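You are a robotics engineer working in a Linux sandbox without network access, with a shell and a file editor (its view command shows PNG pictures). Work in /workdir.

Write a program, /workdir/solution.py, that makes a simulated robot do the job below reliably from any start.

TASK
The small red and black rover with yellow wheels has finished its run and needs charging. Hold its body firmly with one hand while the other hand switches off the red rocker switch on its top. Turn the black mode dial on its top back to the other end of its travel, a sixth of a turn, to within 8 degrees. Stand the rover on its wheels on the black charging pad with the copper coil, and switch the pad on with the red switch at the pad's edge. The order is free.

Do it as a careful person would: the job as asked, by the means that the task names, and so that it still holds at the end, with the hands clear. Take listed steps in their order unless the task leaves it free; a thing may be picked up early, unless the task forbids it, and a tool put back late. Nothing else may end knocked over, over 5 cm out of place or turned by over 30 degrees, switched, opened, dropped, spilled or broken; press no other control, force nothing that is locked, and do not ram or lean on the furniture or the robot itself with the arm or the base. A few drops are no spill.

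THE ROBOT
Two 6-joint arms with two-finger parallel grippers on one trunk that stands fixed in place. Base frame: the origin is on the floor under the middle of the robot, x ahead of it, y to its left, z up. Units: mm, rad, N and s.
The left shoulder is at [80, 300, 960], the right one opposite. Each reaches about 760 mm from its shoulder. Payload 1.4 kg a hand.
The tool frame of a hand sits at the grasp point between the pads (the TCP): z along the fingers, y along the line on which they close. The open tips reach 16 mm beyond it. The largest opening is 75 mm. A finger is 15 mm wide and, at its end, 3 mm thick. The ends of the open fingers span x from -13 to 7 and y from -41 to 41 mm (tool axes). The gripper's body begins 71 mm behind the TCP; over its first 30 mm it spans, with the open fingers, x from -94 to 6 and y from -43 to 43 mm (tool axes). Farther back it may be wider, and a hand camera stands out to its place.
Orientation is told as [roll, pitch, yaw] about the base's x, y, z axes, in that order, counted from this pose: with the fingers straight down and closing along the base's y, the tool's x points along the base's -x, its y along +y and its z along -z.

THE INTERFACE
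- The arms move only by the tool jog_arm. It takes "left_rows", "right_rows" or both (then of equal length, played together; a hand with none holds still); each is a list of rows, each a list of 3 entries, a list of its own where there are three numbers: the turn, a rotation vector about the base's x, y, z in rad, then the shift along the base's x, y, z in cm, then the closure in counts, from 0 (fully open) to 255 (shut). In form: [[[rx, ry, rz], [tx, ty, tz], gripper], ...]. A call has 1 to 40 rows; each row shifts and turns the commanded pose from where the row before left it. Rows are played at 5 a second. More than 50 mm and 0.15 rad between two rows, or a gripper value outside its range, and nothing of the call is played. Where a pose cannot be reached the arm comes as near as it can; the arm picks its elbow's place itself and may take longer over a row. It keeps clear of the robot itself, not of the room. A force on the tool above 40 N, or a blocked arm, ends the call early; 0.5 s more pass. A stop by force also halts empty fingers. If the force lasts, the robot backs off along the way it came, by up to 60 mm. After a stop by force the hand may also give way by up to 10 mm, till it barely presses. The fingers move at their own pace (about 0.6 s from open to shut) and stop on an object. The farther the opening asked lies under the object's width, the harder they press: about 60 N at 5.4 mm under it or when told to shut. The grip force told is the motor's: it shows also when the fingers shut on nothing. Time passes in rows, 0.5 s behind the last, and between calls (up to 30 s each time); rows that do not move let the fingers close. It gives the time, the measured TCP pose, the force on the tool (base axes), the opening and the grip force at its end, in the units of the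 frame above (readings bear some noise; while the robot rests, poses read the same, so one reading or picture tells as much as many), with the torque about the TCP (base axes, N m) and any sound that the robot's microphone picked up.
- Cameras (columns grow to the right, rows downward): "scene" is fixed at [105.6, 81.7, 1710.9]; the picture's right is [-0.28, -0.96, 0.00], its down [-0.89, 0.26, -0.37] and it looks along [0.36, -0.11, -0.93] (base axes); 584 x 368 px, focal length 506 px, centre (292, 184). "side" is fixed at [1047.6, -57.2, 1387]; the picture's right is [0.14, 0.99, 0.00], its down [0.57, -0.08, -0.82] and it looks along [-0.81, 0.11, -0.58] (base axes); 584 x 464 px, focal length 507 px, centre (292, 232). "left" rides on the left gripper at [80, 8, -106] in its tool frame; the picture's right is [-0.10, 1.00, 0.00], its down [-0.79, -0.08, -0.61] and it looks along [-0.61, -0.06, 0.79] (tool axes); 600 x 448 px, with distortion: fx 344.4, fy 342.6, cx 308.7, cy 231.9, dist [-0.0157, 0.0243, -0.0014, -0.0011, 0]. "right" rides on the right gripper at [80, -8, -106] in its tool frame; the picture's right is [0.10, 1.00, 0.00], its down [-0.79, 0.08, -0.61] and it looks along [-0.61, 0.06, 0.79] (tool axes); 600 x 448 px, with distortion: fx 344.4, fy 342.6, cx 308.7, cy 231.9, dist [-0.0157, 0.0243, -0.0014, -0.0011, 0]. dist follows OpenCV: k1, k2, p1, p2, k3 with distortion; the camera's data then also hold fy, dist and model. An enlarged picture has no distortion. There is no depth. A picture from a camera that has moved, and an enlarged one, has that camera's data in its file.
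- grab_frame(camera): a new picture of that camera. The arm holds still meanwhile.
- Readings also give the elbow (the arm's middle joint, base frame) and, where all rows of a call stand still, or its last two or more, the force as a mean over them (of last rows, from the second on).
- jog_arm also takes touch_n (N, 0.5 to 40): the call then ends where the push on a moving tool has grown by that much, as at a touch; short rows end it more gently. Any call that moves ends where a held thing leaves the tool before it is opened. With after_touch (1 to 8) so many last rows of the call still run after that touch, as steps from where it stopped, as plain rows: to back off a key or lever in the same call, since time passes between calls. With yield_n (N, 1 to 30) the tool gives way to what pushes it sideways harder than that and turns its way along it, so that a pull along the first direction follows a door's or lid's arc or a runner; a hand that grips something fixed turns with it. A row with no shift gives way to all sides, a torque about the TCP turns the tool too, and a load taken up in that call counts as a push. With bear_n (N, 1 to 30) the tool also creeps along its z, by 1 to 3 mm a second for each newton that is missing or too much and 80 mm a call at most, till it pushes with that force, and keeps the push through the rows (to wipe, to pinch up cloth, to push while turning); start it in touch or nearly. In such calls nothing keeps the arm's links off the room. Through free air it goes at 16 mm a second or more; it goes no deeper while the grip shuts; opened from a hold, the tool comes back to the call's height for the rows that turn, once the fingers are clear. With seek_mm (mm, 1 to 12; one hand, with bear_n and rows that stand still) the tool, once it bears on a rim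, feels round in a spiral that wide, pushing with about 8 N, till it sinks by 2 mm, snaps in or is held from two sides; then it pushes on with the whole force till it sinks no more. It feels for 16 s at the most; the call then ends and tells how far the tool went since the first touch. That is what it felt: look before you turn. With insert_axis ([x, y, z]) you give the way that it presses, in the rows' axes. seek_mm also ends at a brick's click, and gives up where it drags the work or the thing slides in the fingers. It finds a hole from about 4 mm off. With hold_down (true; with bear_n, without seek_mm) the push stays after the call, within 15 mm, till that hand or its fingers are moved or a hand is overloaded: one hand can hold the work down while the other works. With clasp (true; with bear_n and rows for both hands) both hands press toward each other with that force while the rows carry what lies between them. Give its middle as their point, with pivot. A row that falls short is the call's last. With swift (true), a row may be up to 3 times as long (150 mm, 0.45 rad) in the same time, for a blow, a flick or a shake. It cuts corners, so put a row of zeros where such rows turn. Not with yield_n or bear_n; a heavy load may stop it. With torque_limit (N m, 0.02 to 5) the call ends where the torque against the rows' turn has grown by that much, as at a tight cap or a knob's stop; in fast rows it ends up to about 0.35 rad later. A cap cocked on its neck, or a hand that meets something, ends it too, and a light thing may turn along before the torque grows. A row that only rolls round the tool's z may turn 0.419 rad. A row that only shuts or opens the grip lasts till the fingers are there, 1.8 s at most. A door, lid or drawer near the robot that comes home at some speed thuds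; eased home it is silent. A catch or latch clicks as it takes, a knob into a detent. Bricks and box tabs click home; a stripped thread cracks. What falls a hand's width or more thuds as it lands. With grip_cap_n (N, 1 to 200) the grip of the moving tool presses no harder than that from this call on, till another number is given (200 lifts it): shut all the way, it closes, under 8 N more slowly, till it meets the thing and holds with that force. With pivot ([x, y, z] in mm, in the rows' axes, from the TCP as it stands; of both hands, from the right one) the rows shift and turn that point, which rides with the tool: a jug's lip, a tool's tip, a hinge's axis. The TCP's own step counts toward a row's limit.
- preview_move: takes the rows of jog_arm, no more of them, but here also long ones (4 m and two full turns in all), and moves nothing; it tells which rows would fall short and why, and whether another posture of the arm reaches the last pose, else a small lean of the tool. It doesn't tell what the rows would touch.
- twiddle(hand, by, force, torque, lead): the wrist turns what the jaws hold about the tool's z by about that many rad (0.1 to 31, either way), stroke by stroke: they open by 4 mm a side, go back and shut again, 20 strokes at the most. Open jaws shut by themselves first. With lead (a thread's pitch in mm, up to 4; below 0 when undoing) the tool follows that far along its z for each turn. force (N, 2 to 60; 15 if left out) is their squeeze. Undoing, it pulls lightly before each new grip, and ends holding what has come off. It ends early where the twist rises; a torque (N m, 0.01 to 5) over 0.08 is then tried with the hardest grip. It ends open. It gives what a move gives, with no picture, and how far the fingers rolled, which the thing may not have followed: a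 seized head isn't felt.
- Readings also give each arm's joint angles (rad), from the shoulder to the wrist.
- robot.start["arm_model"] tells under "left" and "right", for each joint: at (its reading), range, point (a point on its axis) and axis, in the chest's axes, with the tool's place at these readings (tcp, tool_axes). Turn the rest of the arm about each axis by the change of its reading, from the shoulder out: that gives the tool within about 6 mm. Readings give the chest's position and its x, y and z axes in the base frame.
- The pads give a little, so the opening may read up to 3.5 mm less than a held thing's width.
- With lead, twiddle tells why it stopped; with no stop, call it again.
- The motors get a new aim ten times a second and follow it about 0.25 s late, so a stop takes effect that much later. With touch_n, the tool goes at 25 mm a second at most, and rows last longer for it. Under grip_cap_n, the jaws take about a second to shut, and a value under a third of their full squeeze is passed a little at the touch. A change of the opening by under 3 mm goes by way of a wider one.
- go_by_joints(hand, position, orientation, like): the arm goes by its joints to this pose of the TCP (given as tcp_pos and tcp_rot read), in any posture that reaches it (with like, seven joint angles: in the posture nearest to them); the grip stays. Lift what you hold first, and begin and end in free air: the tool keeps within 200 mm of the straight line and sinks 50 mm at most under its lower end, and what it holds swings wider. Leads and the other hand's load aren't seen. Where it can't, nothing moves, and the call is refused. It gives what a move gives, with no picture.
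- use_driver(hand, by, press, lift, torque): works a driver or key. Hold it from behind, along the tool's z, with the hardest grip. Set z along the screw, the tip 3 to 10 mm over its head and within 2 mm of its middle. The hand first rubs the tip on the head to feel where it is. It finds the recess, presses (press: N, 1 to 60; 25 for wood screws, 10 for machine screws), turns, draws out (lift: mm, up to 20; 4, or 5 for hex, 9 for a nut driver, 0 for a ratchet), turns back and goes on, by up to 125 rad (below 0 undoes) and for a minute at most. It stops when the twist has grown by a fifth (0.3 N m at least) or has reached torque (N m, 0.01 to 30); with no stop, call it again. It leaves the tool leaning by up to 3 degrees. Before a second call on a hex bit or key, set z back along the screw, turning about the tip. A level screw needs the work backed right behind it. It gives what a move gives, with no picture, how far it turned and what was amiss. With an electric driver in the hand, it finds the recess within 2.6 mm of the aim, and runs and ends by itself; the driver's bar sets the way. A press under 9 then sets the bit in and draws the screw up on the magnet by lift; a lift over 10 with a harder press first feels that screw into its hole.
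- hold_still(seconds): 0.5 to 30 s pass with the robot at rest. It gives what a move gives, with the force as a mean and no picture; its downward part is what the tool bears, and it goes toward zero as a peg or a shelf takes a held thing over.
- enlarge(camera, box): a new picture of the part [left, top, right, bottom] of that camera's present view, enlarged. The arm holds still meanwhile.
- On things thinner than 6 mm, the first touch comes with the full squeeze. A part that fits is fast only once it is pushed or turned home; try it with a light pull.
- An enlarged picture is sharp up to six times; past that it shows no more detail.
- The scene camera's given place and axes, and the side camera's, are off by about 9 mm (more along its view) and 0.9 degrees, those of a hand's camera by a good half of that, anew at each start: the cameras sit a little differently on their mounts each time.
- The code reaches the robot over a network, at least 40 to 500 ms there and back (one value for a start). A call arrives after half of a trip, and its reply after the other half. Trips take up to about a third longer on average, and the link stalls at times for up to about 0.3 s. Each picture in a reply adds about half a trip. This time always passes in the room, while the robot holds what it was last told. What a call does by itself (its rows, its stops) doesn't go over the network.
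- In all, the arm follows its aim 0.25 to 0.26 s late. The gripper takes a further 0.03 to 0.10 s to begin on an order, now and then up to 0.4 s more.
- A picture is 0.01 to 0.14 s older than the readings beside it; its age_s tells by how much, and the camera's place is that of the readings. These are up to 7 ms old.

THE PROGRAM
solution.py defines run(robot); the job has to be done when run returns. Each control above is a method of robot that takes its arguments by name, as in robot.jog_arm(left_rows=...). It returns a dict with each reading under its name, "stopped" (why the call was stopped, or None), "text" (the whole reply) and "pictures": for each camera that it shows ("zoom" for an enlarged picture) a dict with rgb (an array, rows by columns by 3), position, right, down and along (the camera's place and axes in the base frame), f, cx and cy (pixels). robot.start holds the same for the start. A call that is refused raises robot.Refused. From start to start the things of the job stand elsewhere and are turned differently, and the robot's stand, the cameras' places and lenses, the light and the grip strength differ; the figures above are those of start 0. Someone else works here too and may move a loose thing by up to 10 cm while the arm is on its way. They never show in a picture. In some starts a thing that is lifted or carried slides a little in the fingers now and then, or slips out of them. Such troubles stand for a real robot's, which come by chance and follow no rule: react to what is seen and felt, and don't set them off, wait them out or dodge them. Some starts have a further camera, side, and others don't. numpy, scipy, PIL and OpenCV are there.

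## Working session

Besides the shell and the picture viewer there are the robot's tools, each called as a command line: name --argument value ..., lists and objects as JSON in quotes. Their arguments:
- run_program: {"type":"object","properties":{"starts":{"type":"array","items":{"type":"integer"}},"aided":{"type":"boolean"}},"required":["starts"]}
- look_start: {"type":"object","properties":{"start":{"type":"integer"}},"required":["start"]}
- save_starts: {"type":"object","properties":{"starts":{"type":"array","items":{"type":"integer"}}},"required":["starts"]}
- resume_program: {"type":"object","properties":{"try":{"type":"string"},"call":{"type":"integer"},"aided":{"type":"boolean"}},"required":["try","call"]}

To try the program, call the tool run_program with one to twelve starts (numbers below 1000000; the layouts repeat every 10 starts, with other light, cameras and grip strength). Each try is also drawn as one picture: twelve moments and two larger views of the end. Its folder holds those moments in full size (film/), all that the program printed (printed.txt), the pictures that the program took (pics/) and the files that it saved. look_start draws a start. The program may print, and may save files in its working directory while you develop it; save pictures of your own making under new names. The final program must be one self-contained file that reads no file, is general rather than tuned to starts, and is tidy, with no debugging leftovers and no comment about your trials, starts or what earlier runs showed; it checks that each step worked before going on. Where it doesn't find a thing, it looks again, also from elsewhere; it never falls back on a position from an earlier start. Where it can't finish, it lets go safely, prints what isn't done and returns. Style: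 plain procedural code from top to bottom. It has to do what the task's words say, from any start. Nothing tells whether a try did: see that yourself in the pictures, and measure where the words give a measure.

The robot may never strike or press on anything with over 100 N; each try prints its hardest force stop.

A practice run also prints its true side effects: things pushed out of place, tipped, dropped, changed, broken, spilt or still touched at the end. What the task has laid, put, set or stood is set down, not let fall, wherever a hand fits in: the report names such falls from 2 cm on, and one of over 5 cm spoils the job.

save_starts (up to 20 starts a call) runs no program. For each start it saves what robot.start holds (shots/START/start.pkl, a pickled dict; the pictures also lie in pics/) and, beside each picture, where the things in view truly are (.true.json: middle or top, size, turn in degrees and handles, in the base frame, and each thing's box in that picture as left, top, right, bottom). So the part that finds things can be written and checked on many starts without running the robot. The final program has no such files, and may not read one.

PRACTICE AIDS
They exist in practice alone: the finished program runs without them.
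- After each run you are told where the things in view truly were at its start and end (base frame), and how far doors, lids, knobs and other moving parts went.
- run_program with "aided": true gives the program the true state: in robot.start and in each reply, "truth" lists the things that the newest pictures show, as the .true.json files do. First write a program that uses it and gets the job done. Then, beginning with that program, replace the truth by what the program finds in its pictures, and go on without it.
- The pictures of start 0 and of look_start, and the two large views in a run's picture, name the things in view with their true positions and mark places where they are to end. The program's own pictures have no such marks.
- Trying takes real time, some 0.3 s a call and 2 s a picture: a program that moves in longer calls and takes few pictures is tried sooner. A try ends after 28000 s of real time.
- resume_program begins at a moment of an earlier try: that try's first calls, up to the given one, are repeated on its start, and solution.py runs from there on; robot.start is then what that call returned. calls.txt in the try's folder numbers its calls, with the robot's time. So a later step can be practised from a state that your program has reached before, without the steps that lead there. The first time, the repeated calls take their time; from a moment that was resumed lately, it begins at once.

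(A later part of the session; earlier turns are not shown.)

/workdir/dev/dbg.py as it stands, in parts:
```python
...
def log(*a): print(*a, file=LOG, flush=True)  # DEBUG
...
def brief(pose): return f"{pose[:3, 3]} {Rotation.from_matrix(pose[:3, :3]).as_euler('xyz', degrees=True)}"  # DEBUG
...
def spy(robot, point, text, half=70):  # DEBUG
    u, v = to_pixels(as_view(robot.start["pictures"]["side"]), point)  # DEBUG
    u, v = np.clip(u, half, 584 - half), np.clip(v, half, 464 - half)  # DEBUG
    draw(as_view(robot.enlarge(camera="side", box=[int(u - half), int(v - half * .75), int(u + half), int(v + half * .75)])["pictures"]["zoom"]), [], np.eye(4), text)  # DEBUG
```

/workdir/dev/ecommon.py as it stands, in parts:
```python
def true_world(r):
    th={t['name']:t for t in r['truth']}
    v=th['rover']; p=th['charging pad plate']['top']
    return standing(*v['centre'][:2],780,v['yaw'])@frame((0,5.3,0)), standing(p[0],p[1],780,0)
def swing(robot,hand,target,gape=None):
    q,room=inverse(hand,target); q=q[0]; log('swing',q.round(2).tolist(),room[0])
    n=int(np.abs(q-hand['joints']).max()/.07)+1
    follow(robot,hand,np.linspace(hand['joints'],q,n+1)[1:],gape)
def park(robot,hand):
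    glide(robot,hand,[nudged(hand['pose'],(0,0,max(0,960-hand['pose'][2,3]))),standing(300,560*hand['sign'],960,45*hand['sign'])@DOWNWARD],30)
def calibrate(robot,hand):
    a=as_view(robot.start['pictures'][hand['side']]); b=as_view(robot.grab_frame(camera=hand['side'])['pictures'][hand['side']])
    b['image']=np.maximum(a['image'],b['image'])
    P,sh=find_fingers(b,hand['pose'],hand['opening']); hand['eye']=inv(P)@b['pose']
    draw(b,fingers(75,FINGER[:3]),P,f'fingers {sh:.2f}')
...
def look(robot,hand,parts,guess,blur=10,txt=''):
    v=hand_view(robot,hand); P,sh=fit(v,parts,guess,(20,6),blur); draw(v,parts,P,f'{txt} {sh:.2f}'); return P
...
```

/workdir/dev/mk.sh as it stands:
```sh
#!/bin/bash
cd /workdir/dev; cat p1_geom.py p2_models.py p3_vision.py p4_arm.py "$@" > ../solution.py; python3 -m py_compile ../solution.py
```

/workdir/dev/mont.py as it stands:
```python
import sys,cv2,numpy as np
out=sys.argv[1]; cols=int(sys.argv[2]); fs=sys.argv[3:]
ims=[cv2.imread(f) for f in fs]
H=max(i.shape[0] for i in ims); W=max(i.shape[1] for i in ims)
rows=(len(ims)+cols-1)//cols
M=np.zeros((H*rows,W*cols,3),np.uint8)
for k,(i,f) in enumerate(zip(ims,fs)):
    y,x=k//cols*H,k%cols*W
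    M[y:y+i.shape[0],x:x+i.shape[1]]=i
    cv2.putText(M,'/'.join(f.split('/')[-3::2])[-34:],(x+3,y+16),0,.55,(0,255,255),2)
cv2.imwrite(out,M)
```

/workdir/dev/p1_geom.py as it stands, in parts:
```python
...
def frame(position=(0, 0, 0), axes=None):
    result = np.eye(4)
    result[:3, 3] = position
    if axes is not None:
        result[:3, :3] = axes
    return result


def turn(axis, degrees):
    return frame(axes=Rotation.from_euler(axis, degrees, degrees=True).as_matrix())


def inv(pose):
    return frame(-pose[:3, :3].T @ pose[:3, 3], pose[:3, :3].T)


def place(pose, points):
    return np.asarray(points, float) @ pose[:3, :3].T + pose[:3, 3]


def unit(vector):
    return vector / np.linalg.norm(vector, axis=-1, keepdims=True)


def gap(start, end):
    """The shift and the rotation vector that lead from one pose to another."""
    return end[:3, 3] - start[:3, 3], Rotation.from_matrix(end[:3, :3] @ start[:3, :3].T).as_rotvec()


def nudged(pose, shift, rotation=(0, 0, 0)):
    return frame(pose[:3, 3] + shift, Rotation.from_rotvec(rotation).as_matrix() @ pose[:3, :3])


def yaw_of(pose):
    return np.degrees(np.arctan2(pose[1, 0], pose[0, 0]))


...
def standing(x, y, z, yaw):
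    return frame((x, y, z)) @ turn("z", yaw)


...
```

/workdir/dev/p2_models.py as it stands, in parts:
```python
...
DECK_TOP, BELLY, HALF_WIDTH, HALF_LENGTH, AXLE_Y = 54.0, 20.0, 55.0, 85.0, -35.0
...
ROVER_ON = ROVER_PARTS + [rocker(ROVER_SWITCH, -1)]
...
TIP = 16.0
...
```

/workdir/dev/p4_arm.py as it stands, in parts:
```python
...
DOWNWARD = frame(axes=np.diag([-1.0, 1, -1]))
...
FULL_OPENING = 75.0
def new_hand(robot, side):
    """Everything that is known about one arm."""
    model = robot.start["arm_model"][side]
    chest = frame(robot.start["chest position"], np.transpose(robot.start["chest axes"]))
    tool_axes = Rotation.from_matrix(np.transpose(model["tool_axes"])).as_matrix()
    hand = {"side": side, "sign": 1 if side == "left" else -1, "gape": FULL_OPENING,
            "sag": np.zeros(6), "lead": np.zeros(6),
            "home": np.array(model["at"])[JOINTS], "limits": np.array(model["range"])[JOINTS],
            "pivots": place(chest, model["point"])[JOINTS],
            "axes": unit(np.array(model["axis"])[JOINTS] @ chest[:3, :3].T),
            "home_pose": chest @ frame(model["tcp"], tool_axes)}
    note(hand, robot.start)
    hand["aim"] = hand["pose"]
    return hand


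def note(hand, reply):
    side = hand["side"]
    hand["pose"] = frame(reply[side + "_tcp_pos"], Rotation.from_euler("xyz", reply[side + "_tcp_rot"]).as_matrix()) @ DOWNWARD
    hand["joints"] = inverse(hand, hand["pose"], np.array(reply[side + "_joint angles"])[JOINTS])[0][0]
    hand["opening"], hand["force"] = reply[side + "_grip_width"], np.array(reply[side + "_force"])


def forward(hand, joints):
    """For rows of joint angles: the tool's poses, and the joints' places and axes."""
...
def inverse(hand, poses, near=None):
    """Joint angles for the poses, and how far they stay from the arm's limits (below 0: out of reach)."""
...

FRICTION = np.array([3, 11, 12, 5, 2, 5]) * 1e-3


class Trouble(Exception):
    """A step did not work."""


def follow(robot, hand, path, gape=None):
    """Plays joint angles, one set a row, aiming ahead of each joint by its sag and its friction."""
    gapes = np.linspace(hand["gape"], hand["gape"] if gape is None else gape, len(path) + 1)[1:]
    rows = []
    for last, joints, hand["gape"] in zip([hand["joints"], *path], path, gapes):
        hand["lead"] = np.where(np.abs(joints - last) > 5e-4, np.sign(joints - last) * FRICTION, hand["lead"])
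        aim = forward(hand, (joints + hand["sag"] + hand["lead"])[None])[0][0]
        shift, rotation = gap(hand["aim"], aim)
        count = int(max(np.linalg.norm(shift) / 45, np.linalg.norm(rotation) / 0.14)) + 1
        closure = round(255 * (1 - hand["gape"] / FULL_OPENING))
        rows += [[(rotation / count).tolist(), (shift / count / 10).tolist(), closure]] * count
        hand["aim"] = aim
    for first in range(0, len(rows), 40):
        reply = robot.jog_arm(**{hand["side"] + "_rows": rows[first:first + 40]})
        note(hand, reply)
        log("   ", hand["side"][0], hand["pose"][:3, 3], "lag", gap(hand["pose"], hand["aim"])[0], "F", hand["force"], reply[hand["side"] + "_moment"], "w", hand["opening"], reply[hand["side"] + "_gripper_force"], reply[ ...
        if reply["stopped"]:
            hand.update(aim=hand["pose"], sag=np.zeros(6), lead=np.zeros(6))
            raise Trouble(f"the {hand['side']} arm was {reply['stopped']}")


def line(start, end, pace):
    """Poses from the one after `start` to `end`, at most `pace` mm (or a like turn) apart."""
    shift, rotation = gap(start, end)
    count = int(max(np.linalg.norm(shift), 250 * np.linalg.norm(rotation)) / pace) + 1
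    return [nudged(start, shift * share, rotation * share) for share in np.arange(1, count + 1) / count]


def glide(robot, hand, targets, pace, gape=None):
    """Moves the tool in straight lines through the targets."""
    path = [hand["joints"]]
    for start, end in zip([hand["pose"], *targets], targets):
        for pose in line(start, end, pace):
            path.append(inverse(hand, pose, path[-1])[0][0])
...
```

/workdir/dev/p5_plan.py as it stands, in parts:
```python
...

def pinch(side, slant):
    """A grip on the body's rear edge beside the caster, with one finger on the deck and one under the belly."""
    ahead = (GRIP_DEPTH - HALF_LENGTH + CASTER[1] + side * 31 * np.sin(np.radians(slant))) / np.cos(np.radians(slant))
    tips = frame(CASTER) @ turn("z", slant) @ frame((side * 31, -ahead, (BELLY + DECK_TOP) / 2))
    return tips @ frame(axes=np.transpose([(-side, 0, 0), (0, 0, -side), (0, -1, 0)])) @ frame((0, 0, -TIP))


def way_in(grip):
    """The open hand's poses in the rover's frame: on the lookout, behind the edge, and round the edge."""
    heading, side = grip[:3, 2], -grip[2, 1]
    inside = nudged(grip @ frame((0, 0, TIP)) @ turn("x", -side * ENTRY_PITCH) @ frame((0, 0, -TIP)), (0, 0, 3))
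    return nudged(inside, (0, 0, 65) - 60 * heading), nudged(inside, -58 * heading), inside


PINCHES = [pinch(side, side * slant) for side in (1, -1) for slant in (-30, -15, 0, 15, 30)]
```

```bash
cd /workdir/dev; python3 - <<'E'
s=open('p4_arm.py').read()
s=s.replace('''"sag": np.zeros(6), "lead": np.zeros(6),
''','''"sag": np.zeros(6), "lead": np.zeros(6), "push": np.zeros(6),
''')
i=s.index('FRICTION = '); 
s=s[:i]+'''FRICTION = np.array([3, 11, 12, 5, 2, 5]) * 1e-3
STIFFNESS = np.array([80, 80, 80, 10, 10, 10]) * 1e3


class Trouble(Exception):
    """A step did not work."""


def give(hand, joints):
    """How far the joints give way to the force and torque (N, N mm) that the tool is to exert."""
    tools, pivots, axes = forward(hand, joints[None])
    return np.c_[np.cross(axes[0], tools[0, :3, 3] - pivots[0]), axes[0]] @ hand["push"] / STIFFNESS


def follow(robot, hand, path, **changes):
    """Plays joint angles, one set a row, aiming ahead of each joint by its sag and its friction.

    The hand's `gape` (the opening asked for) and `push` may be changed along the way."""
    ramps = {name: np.linspace(hand[name], value, len(path) + 1)[1:] for name, value in changes.items()}
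    rows = []
    for index, (last, joints) in enumerate(zip([hand["joints"], *path], path)):
        hand.update({name: ramp[index] for name, ramp in ramps.items()})
        hand["lead"] = np.where(np.abs(joints - last) > 5e-4, np.sign(joints - last) * FRICTION, hand["lead"])
        aim = forward(hand, (joints + hand["sag"] + hand["lead"] + give(hand, joints))[None])[0][0]
        shift, rotation = gap(hand["aim"], aim)
        count = int(max(np.linalg.norm(shift) / 45, np.linalg.norm(rotation) / 0.14)) + 1
        closure = round(255 * (1 - hand["gape"] / FULL_OPENING))
        rows += [[(rotation / count).tolist(), (shift / count / 10).tolist(), closure]] * count
        hand["aim"] = aim
    for first in range(0, len(rows), 40):
        reply = robot.jog_arm(**{hand["side"] + "_rows": rows[first:first + 40]})
        note(hand, reply)
        trace(hand, reply)  # DEBUG
        if reply["stopped"]:
            hand.update(aim=hand["pose"], sag=np.zeros(6), lead=np.zeros(6), push=np.zeros(6))
            raise Trouble(f"the {hand['side']} arm was {reply['stopped']}")


def line(start, end, pace):
    """Poses from the one after `start` to `end`, at most `pace` mm (or a like turn) apart."""
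    shift, rotation = gap(start, end)
    count = int(max(np.linalg.norm(shift), 250 * np.linalg.norm(rotation)) / pace) + 1
    return [nudged(start, shift * share, rotation * share) for share in np.arange(1, count + 1) / count]


def glide(robot, hand, targets, pace, **changes):
    """Moves the tool in straight lines through the targets."""
    path = [hand["joints"]]
    for start, end in zip([hand["pose"], *targets], targets):
        for pose in line(start, end, pace):
            path.append(inverse(hand, pose, path[-1])[0][0])
    follow(robot, hand, path[1:], **changes)


def learn_sag(hand):
    """Takes whatever lag the push and the joints' friction cannot explain for sag."""
    lag = inverse(hand, hand["aim"], hand["joints"])[0][0] - hand["joints"] - give(hand, hand["joints"])
    hand["sag"] = np.clip(np.clip(hand["sag"], lag - FRICTION, lag + FRICTION), -0.15, 0.15)
    hand["lead"] = np.clip(lag - hand["sag"], -FRICTION, FRICTION)


def settle(robot, hand, target, within=1.2, tries=4):
    """Works off the lag of a tool that should be at the target. Tells whether it got there."""
    for attempt in range(tries + 1):
        shift, rotation = gap(hand["pose"], target)
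        close = np.linalg.norm(shift) < within and np.linalg.norm(rotation) < within / 100
        log("    settle", shift, np.degrees(rotation), (hand["sag"] * 1000).round())  # DEBUG
        if close or attempt == tries:
            return close
        learn_sag(hand)
        glide(robot, hand, [target], 8)


'''
open('p4_arm.py','w').write(s)
s=open('ecommon.py').read()
s=s.replace('def swing(robot,hand,target,gape=None)','def swing(robot,hand,target,**kw)').replace('n+1)[1:],gape)','n+1)[1:],**kw)')
s=s[:s.index('def pinch')]
s+='''def hitch(hand,rover):
    tip=place(rover,(0,72,54)); out=(tip-hand['pivots'][0])*(1,1,0)
    tilt=np.radians(np.clip((np.linalg.norm(out)-440)*.21,0,50))
    return nudged(standing(*tip,yaw_of(rover))@DOWNWARD,(0,0,0),np.cross(unit(out),(0,0,1))*tilt)@frame((0,0,-TIP))
def rolled(angle,dist): return frame((0,AXLE_Y,0))@turn('z',angle)@frame((0,-AXLE_Y-dist,0))
def tr(robot):
    r=robot.grab_frame(camera='side'); t=[t for t in r['truth'] if t['name']=='rover'][0]
    log('  TRUE',place(standing(*t['centre'],t['yaw']),(0,5.3,0)),t['yaw'],t.get('tilt'))
'''
open('ecommon.py','w').write(s)
E
cat >> dbg.py <<'E'
def trace(hand, reply):  # DEBUG
    s = hand["side"]; dq = inverse(hand, hand["aim"], hand["joints"])[0][0] - hand["joints"]  # DEBUG
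    log("   ", s[0], hand["pose"][:3, 3], "lag", gap(hand["pose"], hand["aim"])[0], "F", hand["force"], "w", hand["opening"], reply[s + "_gripper_force"], reply["text"].split("chest axes")[1].partition("\n")[2].replace("\n", " "))  # DEBUG
    tools, pivots, axes = forward(hand, hand["joints"][None]); tau = np.c_[np.cross(axes[0], tools[0, :3, 3] - pivots[0]) / 1000, axes[0]] @ np.r_[hand["force"], reply[s + "_moment"]]  # DEBUG
    open("tau.txt", "a").write(" ".join(f"{v:.4f}" for v in np.r_[dq, tau]) + "\n")  # DEBUG
E
cat > e3.py <<'E'
def run(robot):
    L=new_hand(robot,'left')
    rover,pad=true_world(robot.start)
    park(robot,L); calibrate(robot,L)
    swing(robot,L,nudged(hitch(L,rover),(0,0,120)),gape=0)
    T=nudged(hitch(L,rover),(0,0,55)); glide(robot,L,[T],15); settle(robot,L,T,3)
    rover=look(robot,L,ROVER_ON,rover,14,'hover')
    T=nudged(hitch(L,rover),(0,0,12)); glide(robot,L,[T],8); settle(robot,L,T)
    rover=look(robot,L,ROVER_ON,rover,4,'near'); tr(robot)
    T=hitch(L,rover); glide(robot,L,[T],3); follow(robot,L,[L['joints']]*4,push=(0,0,-8,0,0,0))
    rover=look(robot,L,ROVER_ON,rover,4,'on'); log('tip',place(inv(rover)@L['pose'],(0,0,TIP)))
    spy(robot,rover[:3,3]+(0,40,50),'on')
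    a=50-yaw_of(rover)
    for ang,d in((a,0),(0,70),(0,70),(0,70),(-25,0),(0,-60)):
        rover=standing(*rover[:3,3],yaw_of(rover))
        glide(robot,L,[hitch(L,rover@rolled(ang*k/8,d*k/8)) for k in range(1,9)],6)
        want=rover@rolled(ang,d); log('want',brief(want))
        rover=look(robot,L,ROVER_ON,want,10,'rolled'); log('tip',place(inv(rover)@L['pose'],(0,0,TIP))); tr(robot)
    spy(robot,rover[:3,3]+(0,40,50),'end')
    follow(robot,L,[L['joints']]*3,push=np.zeros(6)); glide(robot,L,[nudged(L['pose'],(0,0,60))],10); tr(robot)
E
./mk.sh p5_plan.py dbg.py ecommon.py e3.py
```

```text
(no output)
```

run_program --starts '[1]' --aided true

```text
start 1: the program ran to its end; ended at 73 s after 42 calls; force stops 0; side effects: none; picture: runs/011_start1/film.png
truly, at the start (base frame, mm): rover middle [535.0, 281.0, 807.0], turned 8.0 degrees; rover power switch middle [507.0, 242.0, 836.0], turned to 12.0 degrees (shut -12.0, open 12.0); rover mode dial middle [529.0, 326.0, 844.0], turned to 60.0 degrees (shut 0.0, open 60.0); charging pad plate top [530.0, -100.0, 783.0], turned 0.0 degrees; charging pad power switch middle [380.0, -81.0, 812.0], turned to -12.0 degrees (shut -12.0, open 12.0); rover right wheel middle [472.0, 242.0, 812.0], turned to 0.0 degrees (shut 0.0, open 360.0); rover go button middle [566.0, 240.0, 838.0], slid to -0.0 (shut 0.0, open 3.0); rover left wheel middle [606.0, 260.0, 812.0], turned to 0.0 degrees (shut 0.0, open 360.0); marker cone middle [510.0, 516.0, 824.0], turned 51.0 degrees
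truly, at the end (base frame, mm): rover middle [548.0, 217.0, 807.0], turned 13.0 degrees; rover power switch middle [524.0, 176.0, 836.0], turned to 12.0 degrees (shut -12.0, open 12.0); rover mode dial middle [538.0, 261.0, 844.0], turned to -0.0 degrees (shut 0.0, open 60.0); charging pad plate top [530.0, -100.0, 783.0], turned 0.0 degrees; charging pad power switch middle [380.0, -81.0, 812.0], turned to -12.0 degrees (shut -12.0, open 12.0); rover go button middle [583.0, 179.0, 838.0], slid to -0.0 (shut 0.0, open 3.0); rover right wheel middle [489.0, 173.0, 812.0], turned to 130.6 degrees (shut 0.0, open 360.0); rover left wheel middle [621.0, 204.0, 812.0], turned to 101.8 degrees (shut 0.0, open 360.0); marker cone middle [510.0, 516.0, 824.0], turned 51.0 degrees
truly, parts that move: rover power switch turns from -12 (shut) to 12 (open) degrees: 12 at the start, 12 to 12 on the way, 12 at the end; rover mode dial turns from 0 (shut) to 60 (open) degrees: 60 at the start, 0 to 60 on the way, -0 at the end; charging pad power switch turns from -12 (shut) to 12 (open) degrees: -12 at the start, -12 to -12 on the way, -12 at the end; rover right wheel turns from 0 (shut) to 360 (open) degrees: 0 at the start, 0 to 130.8 on the way, 130.6 at the end; rover go button slides from 0 (shut) to 3 (open) mm: -0 at the start, -0 to -0 on the way, -0 at the end; rover left wheel turns from 0 (shut) to 360 (open) degrees: 0 at the start, 0 to 101.9 on the way, 101.8 at the end
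```

```bash
cd /workdir; d=runs/$(ls runs | tail -1); cut -c1-170 $d/log.txt; python3 dev/mont.py dev/m.png 3 $d/dbg_0[12456].jpg $d/dbg_08.jpg
```

```text
    l [300.  561.7 959.7] lag [ 0.2  0.2 -0.7] F [2.9 4.3 1.5] w 74.8 0.1 
  shot 0 fingers 0.93 [304.5 561.1 956.9] [-179.7    0.7 -134.6]
swing [-0.12, 0.84, 0.69, 1.44, 1.57, 0.01] -1.0
    l [517.1 357.4 964.1] lag [-1.1 -2.2 -4.2] F [-9.4 -1.6 -3.2] w 0.0 42.3 
    l [525.9 357.  905.5] lag [-0.1 -0.6 -2.8] F [-0.2  0.2  0.4] w 0.0 41.6 
    settle [-3.3  0.3 -0.6] [-0.   0.7 -0. ] [0. 0. 0. 0. 0. 0.]
    l [518.4 358.7 904.1] lag [0.9 0.4 3.1] F [6.  0.7 0.6] w 0.0 42.0 
    settle [ 4.2 -1.4  0.8] [ 0.2 -1.   0.1] [0. 0. 0. 0. 1. 0.]
    l [527.3 358.5 909.8] lag [-1.1 -1.7 -7.2] F [4.6 1.6 2.4] w 0.0 42.5 
    settle [-4.7 -1.2 -4.9] [-0.3  1.2  0.1] [ 0.  0.  0. -2.  2.  0.]
    l [521.3 356.6 899.7] lag [ 1.3 -1.2  7.1] F [13.6  2.3  0.9] w 0.0 42.4 
    settle [1.3 0.7 5.2] [-0.1 -0.8  0.2] [ 0.  0.  1. -2.  2.  2.]
    l [523.1 358.3 906.3] lag [ 2.  -0.3  9.8] F [ 0.   0.6 -2.4] w 0.0 42.4 
    settle [-0.5 -1.  -1.4] [-0.1  0.3 -0.4] [ 0. -8.  1. -2. -1.  3.]
  shot 1 hover 0.73 [543.7 290.9 780.1] [ 1.3 -2.2  9.3]
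    l [526.8 359.  859.5] lag [-0.5  1.2 -0.4] F [-4.1 -0.1 -0.1] w 0.0 41.7 
    settle [1.3 1.1 4. ] [ 0.  -0.5 -0.3] [ 0. -8.  1. -2. -1.  3.]
    l [528.5 361.2 864.9] lag [ 3.2  0.9 10.1] F [12.1  1.4 -0.8] w 0.0 42.5 
    settle [-0.4 -1.1 -1.4] [-0.1  0.1 -0.2] [-2. -8.  1. -2. -3.  3.]
    l [526.2 359.9 863.1] lag [ 0.3 -1.6 -4. ] F [6.7 0.7 0.4] w 0.0 42.6 
    settle [1.9 0.2 0.4] [ 0.1 -0.1  0.1] [-2. -8.  1. -2. -5.  2.]
    l [528.1 359.5 865.4] lag [ 1.2 -0.7 -4.1] F [-9.5 -1.  -1.6] w 0.0 42.7 
    settle [-0.   0.6 -1.9] [ 0.   0.2 -0.3] [-2.  0.  1. -2. -5.  2.]
    l [529.1 360.8 863.7] lag [-0.2  1.2 -4.3] F [-7.  -0.6 -0.7] w 0.0 42.5 
    settle [-1.  -0.7 -0.2] [ 0.   0.2 -0.3] [-2.  5. -1. -2. -5.  2.]
  shot 2 near 0.62 [541.2 290.  778.6] [ 1.  -1.8  9.4]
  TRUE [534.3 286.2 807. ] 8.0 0
    l [525.7 360.6 850.8] lag [ -2.9   0.3 -10.9] F [8.9 0.9 6. ] w 0.0 42.3 
    l [525.  361.1 849.1] lag [-11.8  -0.2 -33.7] F [-5.4 -0.4  8.6] w 0.0 42.5 
  shot 3 on 0.56 [539.3 291.2 777.3] [ 1.8 -1.8  9.6]
tip [ 1.1 72.9 53.7]
  shot 4 on [0. 0. 0.] [0. 0. 0.]
    l [494.1 348.2 849.2] lag [-37.2 -21.  -22.4] F [9.1 5.3 6.6] w 0.0 42.3 
want [518.4 279.2 777.3] [ 0.  0. 50.]
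  shot 5 rolled 0.13 [519.8 268.9 784.5] [-1.7 14.6 63.5]
tip [47.1 55.2 64.5]
  TRUE [532.2 284.2 809. ] 9.0 3
    l [490.9 292.6 847.6] lag [ 18.  -19.4 -22.7] F [-0.7  4.6  8.8] w 0.0 42.0 
want [582.4 237.7 784.5] [ 0.   0.  63.5]
  shot 6 rolled 0.22 [562.7 242.7 780.7] [11.6 11.6 48.9]
tip [-19.2  96.2  29.3]
  TRUE [532.5 269.1 807. ] 16.0 0
    l [497.7 274.4 847. ] lag [ 36.4 -26.1 -37.8] F [-3.8  5.6 15.6] w 0.0 42.1 
want [615.5 196.7 780.7] [ 0.   0.  48.9]
  shot 7 rolled 0.11 [601.8 194.1 790.7] [ 6.3  7.7 48.9]
tip [-12.4 135.5  24.3]
  TRUE [536.6 254.1 807. ] 15.0 0
    l [518.7 229.3 847.6] lag [ 43.3 -25.6 -39.2] F [-11.    5.8  16.8] w 0.0 42.3 
want [654.6 148.2 790.7] [ 0.   0.  48.9]
  shot 8 rolled 0.05 [643.3 163.6 781.9] [-0.8  1.7 51.7]
tip [-26.1 136.8  50.9]
  TRUE [546.7 222.1 807. ] 14.0 0
    l [530.3 229.9 846.9] lag [ 59.   15.6 -42.6] F [-12.7  -0.1  16.3] w 0.0 42.5 heard: click
want [655.1 173.2 781.9] [ 0.   0.  26.7]
  shot 9 rolled 0.05 [650.3 171.3 777.4] [ 0.4 -3.2 23.4]
tip [-82.8  99.5  57.8]
  TRUE [546.7 222.1 807. ] 14.0 0
    l [543.2 246.7 848.8] lag [ 29.   50.  -31.5] F [-8.  -8.4 10.5] w 0.0 42.3 
want [626.5 226.4 777.4] [ 0.   0.  23.4]
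  shot 10 rolled 0.09 [622.5 225.2 756.8] [-1.1  0.7 20. ]
tip [-66.3  42.8  76.4]
  TRUE [546.8 222.2 807. ] 13.0 0
  shot 11 end [0. 0. 0.] [0. 0. 0.]
    l [542.  242.5 851.6] lag [4.8 6.  3.3] F [-4.2 -1.  -1.3] w 0.0 42.2 
    l [542.4 242.8 911.8] lag [ 1.   1.5 -4.3] F [-11.9  -0.8  -2.3] w 0.0 42.5 
  TRUE [546.8 222.2 807. ] 13.0 0
```

View /workdir/dev/m.png

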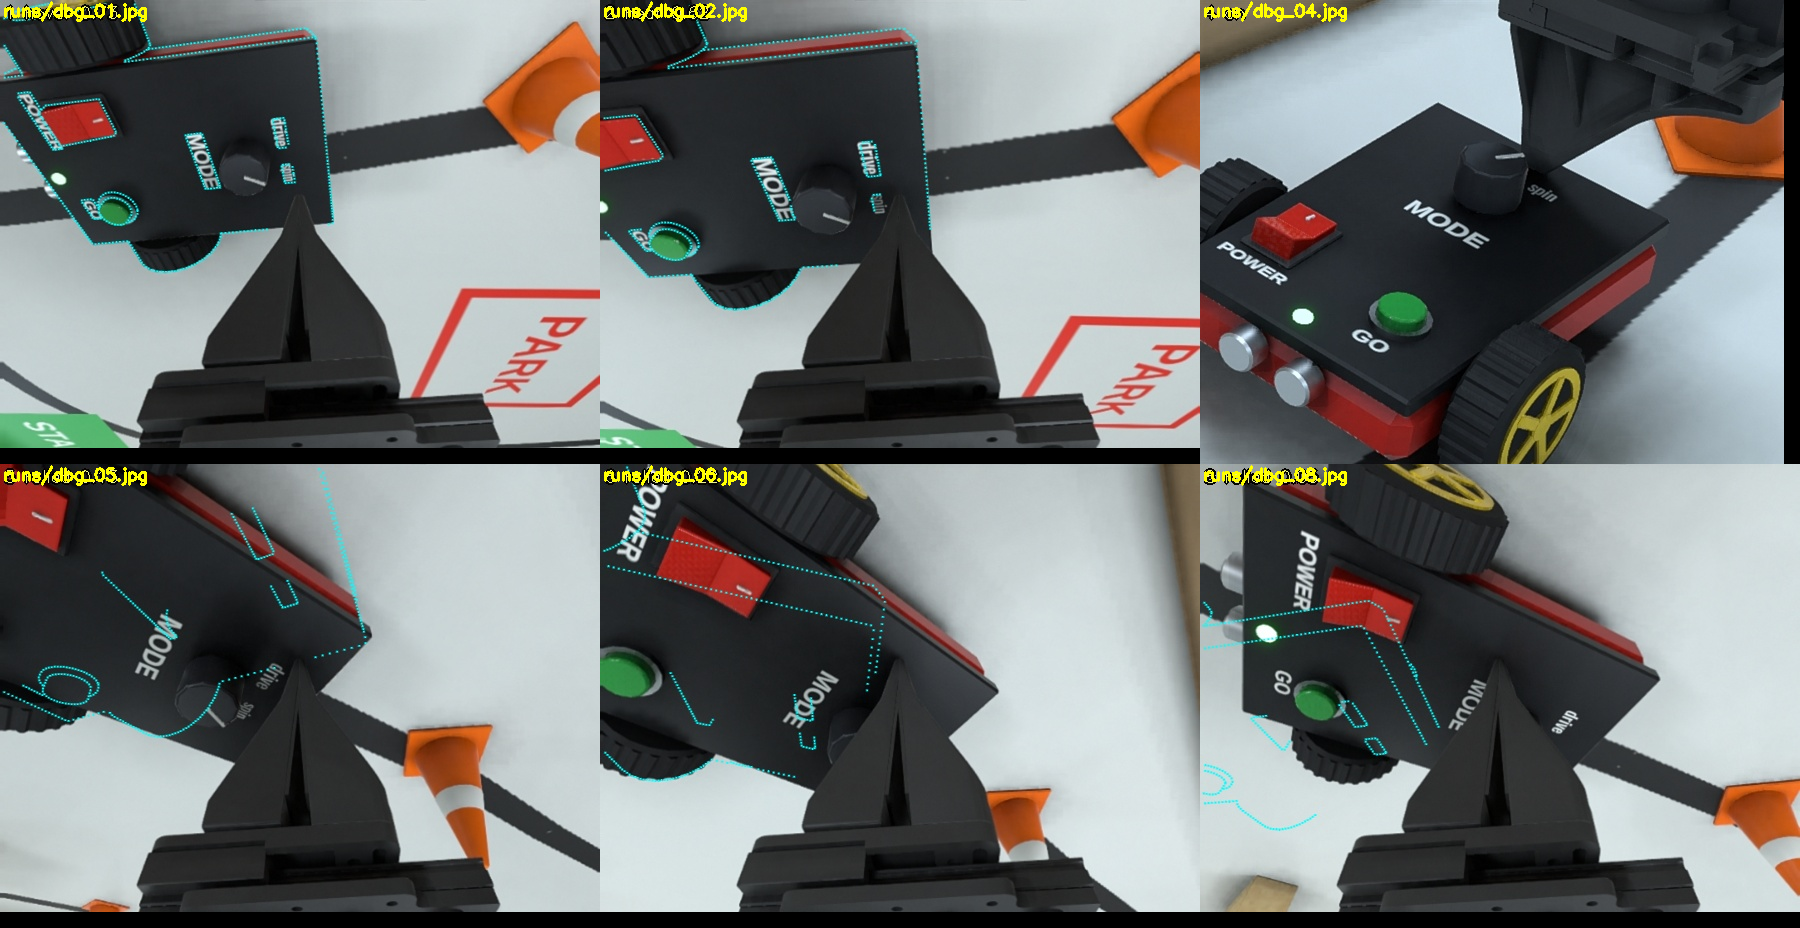

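```bash
cd /workdir/dev; cat > e4.py <<'E'
def run(robot):
    import pickle
    global FRICTION
    FRICTION=np.zeros(6)+1e-9
    rng=np.random.default_rng(0); D=[]
    L=new_hand(robot,'left')
    for base in (nudged(frame((560,250,930))@DOWNWARD,(0,0,0),(0,-.5,0)), standing(620,70,880,30)@way_in(PINCHES[2])[1]):
        swing(robot,L,base); q0=L['joints'].copy()
        for k in range(45):
            size,n=[(.08,6),(.04,6),(.04,1)][k%3]
            qa=inverse(L,L['aim'],L['joints'])[0][0]; qm=L['joints'].copy()
            q=np.clip(qa+rng.uniform(-size,size,6),q0-.09,q0+.09)
            follow(robot,L,np.linspace(qa,q,n+1)[1:])
            D.append(np.r_[n,qa-qm,q-qa,L['joints']-qm,q-L['joints']])
    pickle.dump(np.array(D),open('D.pkl','wb'))
E
./mk.sh p5_plan.py dbg.py ecommon.py e4.py
```

```text
(no output)
```

run_program --starts '[1,8,23]' --aided true

```text
start 1: the program ran to its end; ended at 155 s after 92 calls; force stops 0; side effects: none; picture: runs/012_start1/film.png
truly, at the start (base frame, mm): rover middle [535.0, 281.0, 807.0], turned 8.0 degrees; rover power switch middle [507.0, 242.0, 836.0], turned to 12.0 degrees (shut -12.0, open 12.0); rover mode dial middle [529.0, 326.0, 844.0], turned to 60.0 degrees (shut 0.0, open 60.0); charging pad plate top [530.0, -100.0, 783.0], turned 0.0 degrees; charging pad power switch middle [380.0, -81.0, 812.0], turned to -12.0 degrees (shut -12.0, open 12.0); rover right wheel middle [472.0, 242.0, 812.0], turned to 0.0 degrees (shut 0.0, open 360.0); rover go button middle [566.0, 240.0, 838.0], slid to -0.0 (shut 0.0, open 3.0); rover left wheel middle [606.0, 260.0, 812.0], turned to 0.0 degrees (shut 0.0, open 360.0); marker cone middle [510.0, 516.0, 824.0], turned 51.0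 degrees
truly, at the end (base frame, mm): rover middle [529.0, 295.0, 807.0], turned 18.0 degrees; rover power switch middle [509.0, 252.0, 836.0], turned to 12.0 degrees (shut -12.0, open 12.0); rover mode dial middle [515.0, 338.0, 844.0], turned to 60.0 degrees (shut 0.0, open 60.0); charging pad plate top [530.0, -100.0, 783.0], turned 0.0 degrees; charging pad power switch middle [380.0, -81.0, 812.0], turned to -12.0 degrees (shut -12.0, open 12.0); rover go button middle [567.0, 261.0, 838.0], slid to -0.0 (shut 0.0, open 3.0); rover left wheel middle [603.0, 288.0, 812.0], turned to -52.7 degrees (shut 0.0, open 360.0); rover right wheel middle [474.0, 246.0, 812.0], turned to 2.3 degrees (shut 0.0, open 360.0); marker cone middle [510.0, 516.0, 824.0], turned 51.0 degrees
truly, parts that move: rover power switch turns from -12 (shut) to 12 (open) degrees: 12 at the start, 12 to 12 on the way, 12 at the end; rover mode dial turns from 0 (shut) to 60 (open) degrees: 60 at the start, 60 to 60 on the way, 60 at the end; charging pad power switch turns from -12 (shut) to 12 (open) degrees: -12 at the start, -12 to -12 on the way, -12 at the end; rover right wheel turns from 0 (shut) to 360 (open) degrees: 0 at the start, 0 to 2.5 on the way, 2.3 at the end; rover go button slides from 0 (shut) to 3 (open) mm: -0 at the start, -0 to -0 on the way, -0 at the end; rover left wheel turns from 0 (shut) to 360 (open) degrees: 0 at the start, -52.7 to 8.1 on the way, -52.7 at the end

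start 8: the program ran to its end; ended at 160 s after 92 calls; force stops 0; side effects: none; picture: runs/012_start8/film.png
truly, at the start (base frame, mm): rover middle [538.0, 49.0, 807.0], turned -2.0 degrees; rover power switch middle [504.0, 16.0, 836.0], turned to 12.0 degrees (shut -12.0, open 12.0); rover mode dial middle [539.0, 95.0, 844.0], turned to 60.0 degrees (shut 0.0, open 60.0); charging pad plate top [580.0, -150.0, 783.0], turned 0.0 degrees; charging pad power switch middle [430.0, -131.0, 812.0], turned to -12.0 degrees (shut -12.0, open 12.0); marker cone middle [486.0, 400.0, 824.0], turned 51.0 degrees; rover right wheel middle [469.0, 22.0, 812.0], turned to 0.0 degrees (shut 0.0, open 360.0); rover go button middle [562.0, 4.0, 838.0], slid to -0.0 (shut 0.0, open 3.0); rover left wheel middle [605.0, 18.0, 812.0], turned to 0.0 degrees (shut 0.0, open 360.0)
truly, at the end (base frame, mm): rover middle [538.0, 49.0, 807.0], turned -2.0 degrees; rover power switch middle [504.0, 16.0, 836.0], turned to 12.0 degrees (shut -12.0, open 12.0); rover mode dial middle [539.0, 95.0, 844.0], turned to 60.0 degrees (shut 0.0, open 60.0); charging pad plate top [580.0, -150.0, 783.0], turned 0.0 degrees; charging pad power switch middle [430.0, -131.0, 812.0], turned to -12.0 degrees (shut -12.0, open 12.0); marker cone middle [486.0, 400.0, 824.0], turned 51.0 degrees; rover left wheel middle [605.0, 18.0, 812.0], turned to 0.0 degrees (shut 0.0, open 360.0); rover go button middle [562.0, 4.0, 838.0], slid to -0.0 (shut 0.0, open 3.0); rover right wheel middle [469.0, 22.0, 812.0], turned to 0.0 degrees (shut 0.0, open 360.0)
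truly, parts that move: rover power switch turns from -12 (shut) to 12 (open) degrees: 12 at the start, 12 to 12 on the way, 12 at the end; rover mode dial turns from 0 (shut) to 60 (open) degrees: 60 at the start, 60 to 60 on the way, 60 at the end; charging pad power switch turns from -12 (shut) to 12 (open) degrees: -12 at the start, -12 to -12 on the way, -12 at the end; rover right wheel turns from 0 (shut) to 360 (open) degrees: 0 at the start, 0 to 0 on the way, 0 at the end; rover go button slides from 0 (shut) to 3 (open) mm: -0 at the start, -0 to -0 on the way, -0 at the end; rover left wheel turns from 0 (shut) to 360 (open) degrees: 0 at the start, 0 to 0 on the way, 0 at the end

start 23: the program ran to its end; ended at 137 s after 92 calls; force stops 0; side effects: none; picture: runs/012_start23/film.png
truly, at the start (base frame, mm): rover middle [588.0, 44.0, 807.0], turned 2.0 degrees; rover power switch middle [556.0, 9.0, 836.0], turned to 12.0 degrees (shut -12.0, open 12.0); rover mode dial middle [586.0, 90.0, 844.0], turned to 60.0 degrees (shut 0.0, open 60.0); charging pad plate top [530.0, -200.0, 783.0], turned 0.0 degrees; charging pad power switch middle [380.0, -181.0, 812.0], turned to -12.0 degrees (shut -12.0, open 12.0); marker cone middle [510.0, 292.0, 824.0], turned 51.0 degrees; rover right wheel middle [521.0, 13.0, 812.0], turned to 0.0 degrees (shut 0.0, open 360.0); rover go button middle [615.0, 1.0, 838.0], slid to -0.0 (shut 0.0, open 3.0); rover left wheel middle [657.0, 17.0, 812.0], turned to 0.0 degrees (shut 0.0, open 360.0)
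truly, at the end (base frame, mm): rover middle [588.0, 44.0, 807.0], turned 2.0 degrees; rover power switch middle [556.0, 9.0, 836.0], turned to 12.0 degrees (shut -12.0, open 12.0); rover mode dial middle [586.0, 90.0, 844.0], turned to 60.0 degrees (shut 0.0, open 60.0); charging pad plate top [530.0, -200.0, 783.0], turned 0.0 degrees; charging pad power switch middle [380.0, -181.0, 812.0], turned to -12.0 degrees (shut -12.0, open 12.0); marker cone middle [504.0, 295.0, 824.0], turned 52.0 degrees; rover right wheel middle [521.0, 13.0, 812.0], turned to 0.0 degrees (shut 0.0, open 360.0); rover go button middle [615.0, 1.0, 838.0], slid to -0.0 (shut 0.0, open 3.0); rover left wheel middle [657.0, 17.0, 812.0], turned to 0.0 degrees (shut 0.0, open 360.0)
truly, parts that move: rover power switch turns from -12 (shut) to 12 (open) degrees: 12 at the start, 12 to 12 on the way, 12 at the end; rover mode dial turns from 0 (shut) to 60 (open) degrees: 60 at the start, 60 to 60 on the way, 60 at the end; charging pad power switch turns from -12 (shut) to 12 (open) degrees: -12 at the start, -12 to -12 on the way, -12 at the end; rover right wheel turns from 0 (shut) to 360 (open) degrees: 0 at the start, 0 to 0 on the way, 0 at the end; rover go button slides from 0 (shut) to 3 (open) mm: -0 at the start, -0 to -0 on the way, -0 at the end; rover left wheel turns from 0 (shut) to 360 (open) degrees: 0 at the start, 0 to 0 on the way, 0 at the end
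```

```bash
cd /workdir; cat > dev/t16.py <<'E'
import numpy as np,pickle,glob,cv2
ds=sorted(glob.glob('/workdir/runs/012_*'))
M=np.full((300*len(ds),300*6,3),255,np.uint8)
for i,d in enumerate(ds):
    D=pickle.load(open(d+'/D.pkl','rb')); T=np.loadtxt(d+'/tau.txt')
    print(d,[np.polyfit(T[:,j],T[:,6+j],1).round(2).tolist() for j in range(6)])
    for j in range(6):
        cv2.line(M,(j*300,i*300+150),(j*300+290,i*300+150),(200,200,200)); cv2.line(M,(j*300+150,i*300),(j*300+150,i*300+290),(200,200,200))
        for y in(-40,40,-80,80): cv2.line(M,(j*300+140,i*300+150+y),(j*300+160,i*300+150+y),(100,100,100))
        for k,r in enumerate(D):
            x=r[1+j]+r[7+j]; y=r[19+j]
            cv2.circle(M,(int(j*300+150+x*1600),int(i*300+150-y*4000)),3,(255,0,0) if r[0]>1 else (0,0,255),-1 if k<45 else 1)
cv2.imwrite('/workdir/dev/m.png',M)
E
python3 dev/t16.py
```

```text
/workdir/runs/012_start1 [[-67.76, -0.18], [-53.83, -0.04], [-72.53, -0.45], [0.18, -0.08], [-15.49, 0.04], [-8.1, -0.0]]
/workdir/runs/012_start23 [[-36.44, 0.07], [-30.96, 0.05], [-53.02, 0.09], [-14.74, 0.01], [-23.52, -0.06], [-4.52, 0.01]]
/workdir/runs/012_start8 [[-16.94, 0.02], [-33.44, 0.08], [-55.99, -0.1], [-7.52, 0.07], [-16.73, -0.01], [-6.34, -0.02]]
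```

View /workdir/dev/m.png

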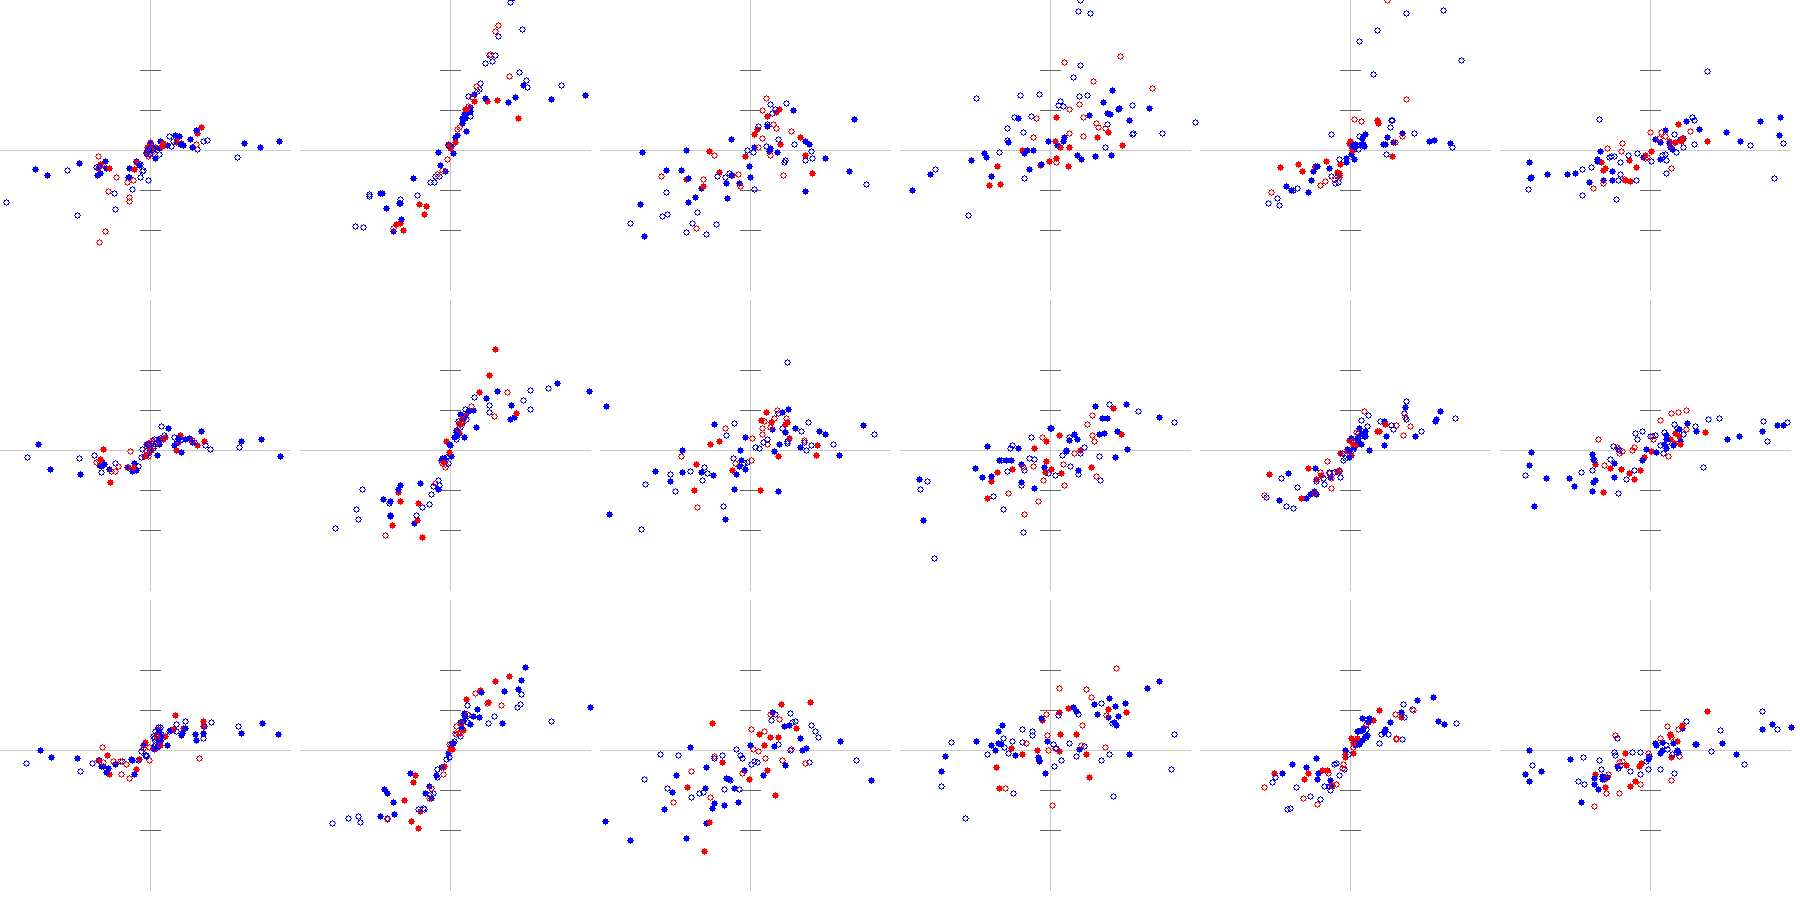

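```bash
cd /workdir; cat > dev/t17.py <<'E'
import numpy as np,pickle,glob
np.set_printoptions(precision=1,suppress=True,linewidth=170)
for d in sorted(glob.glob('/workdir/runs/012_*')):
    D=pickle.load(open(d+'/D.pkl','rb'))
    for sl in (slice(2,45),slice(47,90)):
        if 'start1' in d and sl.start>40: continue
        E=D[sl]; X=np.c_[np.clip((E[:,1:7]+E[:,7:13])/[.005,.014,.01,.01,.008,.01],-1,1),np.ones(len(E))]
        C=np.linalg.lstsq(X,E[:,19:25]*1000,rcond=None)[0]; r=E[:,19:25]*1000-X@C
        print(d[-8:],'diag',np.diag(C[:6]),'bias',C[6],'res',r.std(0),'j1->j3,j4',C[1,2:4],'j3->j1,j4',C[2,[1,3]], 'corr',np.corrcoef(r.T)[[1,1,2],[2,3,3]])
E
python3 dev/t17.py
```

```text
2_start1 diag [ 3.4 13.5  5.   3.9  4.2  4.4] bias [-1.1 -0.8 -2.9  0.6 -1.2 -0.9] res [1.5 2.8 5.2 4.5 2.  2. ] j1->j3,j4 [0.1 1.3] j3->j1,j4 [-0.4  0.1] corr [-0.5  0.5 -0.8]
_start23 diag [ 2.8 13.   3.9  4.7  6.1  4.9] bias [-0.9 -0.3 -1.  -1.  -1.4 -1.4] res [1.6 3.6 5.1 4.1 2.4 2.4] j1->j3,j4 [-1.   0.8] j3->j1,j4 [0.7 1. ] corr [-0.5  0.5 -0.7]
_start23 diag [ 3.  13.9  6.6  5.5  7.5  3.7] bias [-0.  -1.1 -0.3 -3.3 -0.5  1.7] res [1.3 2.  4.9 6.2 2.3 3.4] j1->j3,j4 [-2.9  2.6] j3->j1,j4 [ 0.2 -1.3] corr [ 0.1  0.1 -0.6]
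2_start8 diag [ 3.6 12.7  6.9  4.3  6.3  4.5] bias [ 0.3  0.3 -4.7  3.   0.1 -1.8] res [1.9 3.5 6.4 4.5 2.1 2.7] j1->j3,j4 [-1.5  2.3] j3->j1,j4 [-0.2 -0.5] corr [-0.7  0.5 -0.8]
2_start8 diag [ 3.6 13.2  5.5  3.2  7.2  2.6] bias [ 0.5 -1.4 -1.7  1.2 -1.9 -1.8] res [1.9 1.9 3.9 6.3 2.1 3.8] j1->j3,j4 [-1.4  2.7] j3->j1,j4 [0.7 0.5] corr [-0.2  0.3 -0.6]
```

```bash
cd /workdir/dev; python3 - <<'E'
s=open('p4_arm.py').read()
s=s.replace('FRICTION = np.array([3, 11, 12, 5, 2, 5]) * 1e-3','FRICTION = np.array([3, 13, 5, 4, 6, 4]) * 1e-3')
s=s.replace('''hand["lead"] = np.where(np.abs(joints - last) > 5e-4, np.sign(joints - last) * FRICTION, hand["lead"])''','''hand["lead"] = np.clip(hand["lead"] + LEAD_GAIN * (joints - last), -FRICTION, FRICTION)''')
s=s.replace('STIFFNESS = ','LEAD_GAIN = np.array([1, 3, 1, 1, 1.5, 1])\nSTIFFNESS = ')
s=s.replace('within=1.2, tries=4','within=2.0, tries=4')
open('p4_arm.py','w').write(s)
E
cat > e5.py <<'E'
def run(robot):
    rng=np.random.default_rng(0)
    L=new_hand(robot,'left')
    for base in (nudged(frame((540,250,950))@DOWNWARD,(0,0,0),(0,-.5,0)), standing(620,70,920,30)@way_in(PINCHES[2])[1]):
        swing(robot,L,base); E=[]
        for k in range(12):
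            T=nudged(base,rng.uniform(-25,25,3),rng.uniform(-.04,.04,3)); e=[]
            glide(robot,L,[T],8)
            for i in range(4):
                e.append(gap(L['pose'],T)[0])
                if i<3: learn_sag(L); glide(robot,L,[T],1.5)
            E.append(e)
        E=np.array(E); print(np.sqrt((E**2).mean(0)).tolist().__repr__()[:0],np.sqrt((E**2).mean(0)).ravel(),np.linalg.norm(E,axis=2).max(0))
E
./mk.sh p5_plan.py dbg.py ecommon.py e5.py
```

```text
(no output)
```

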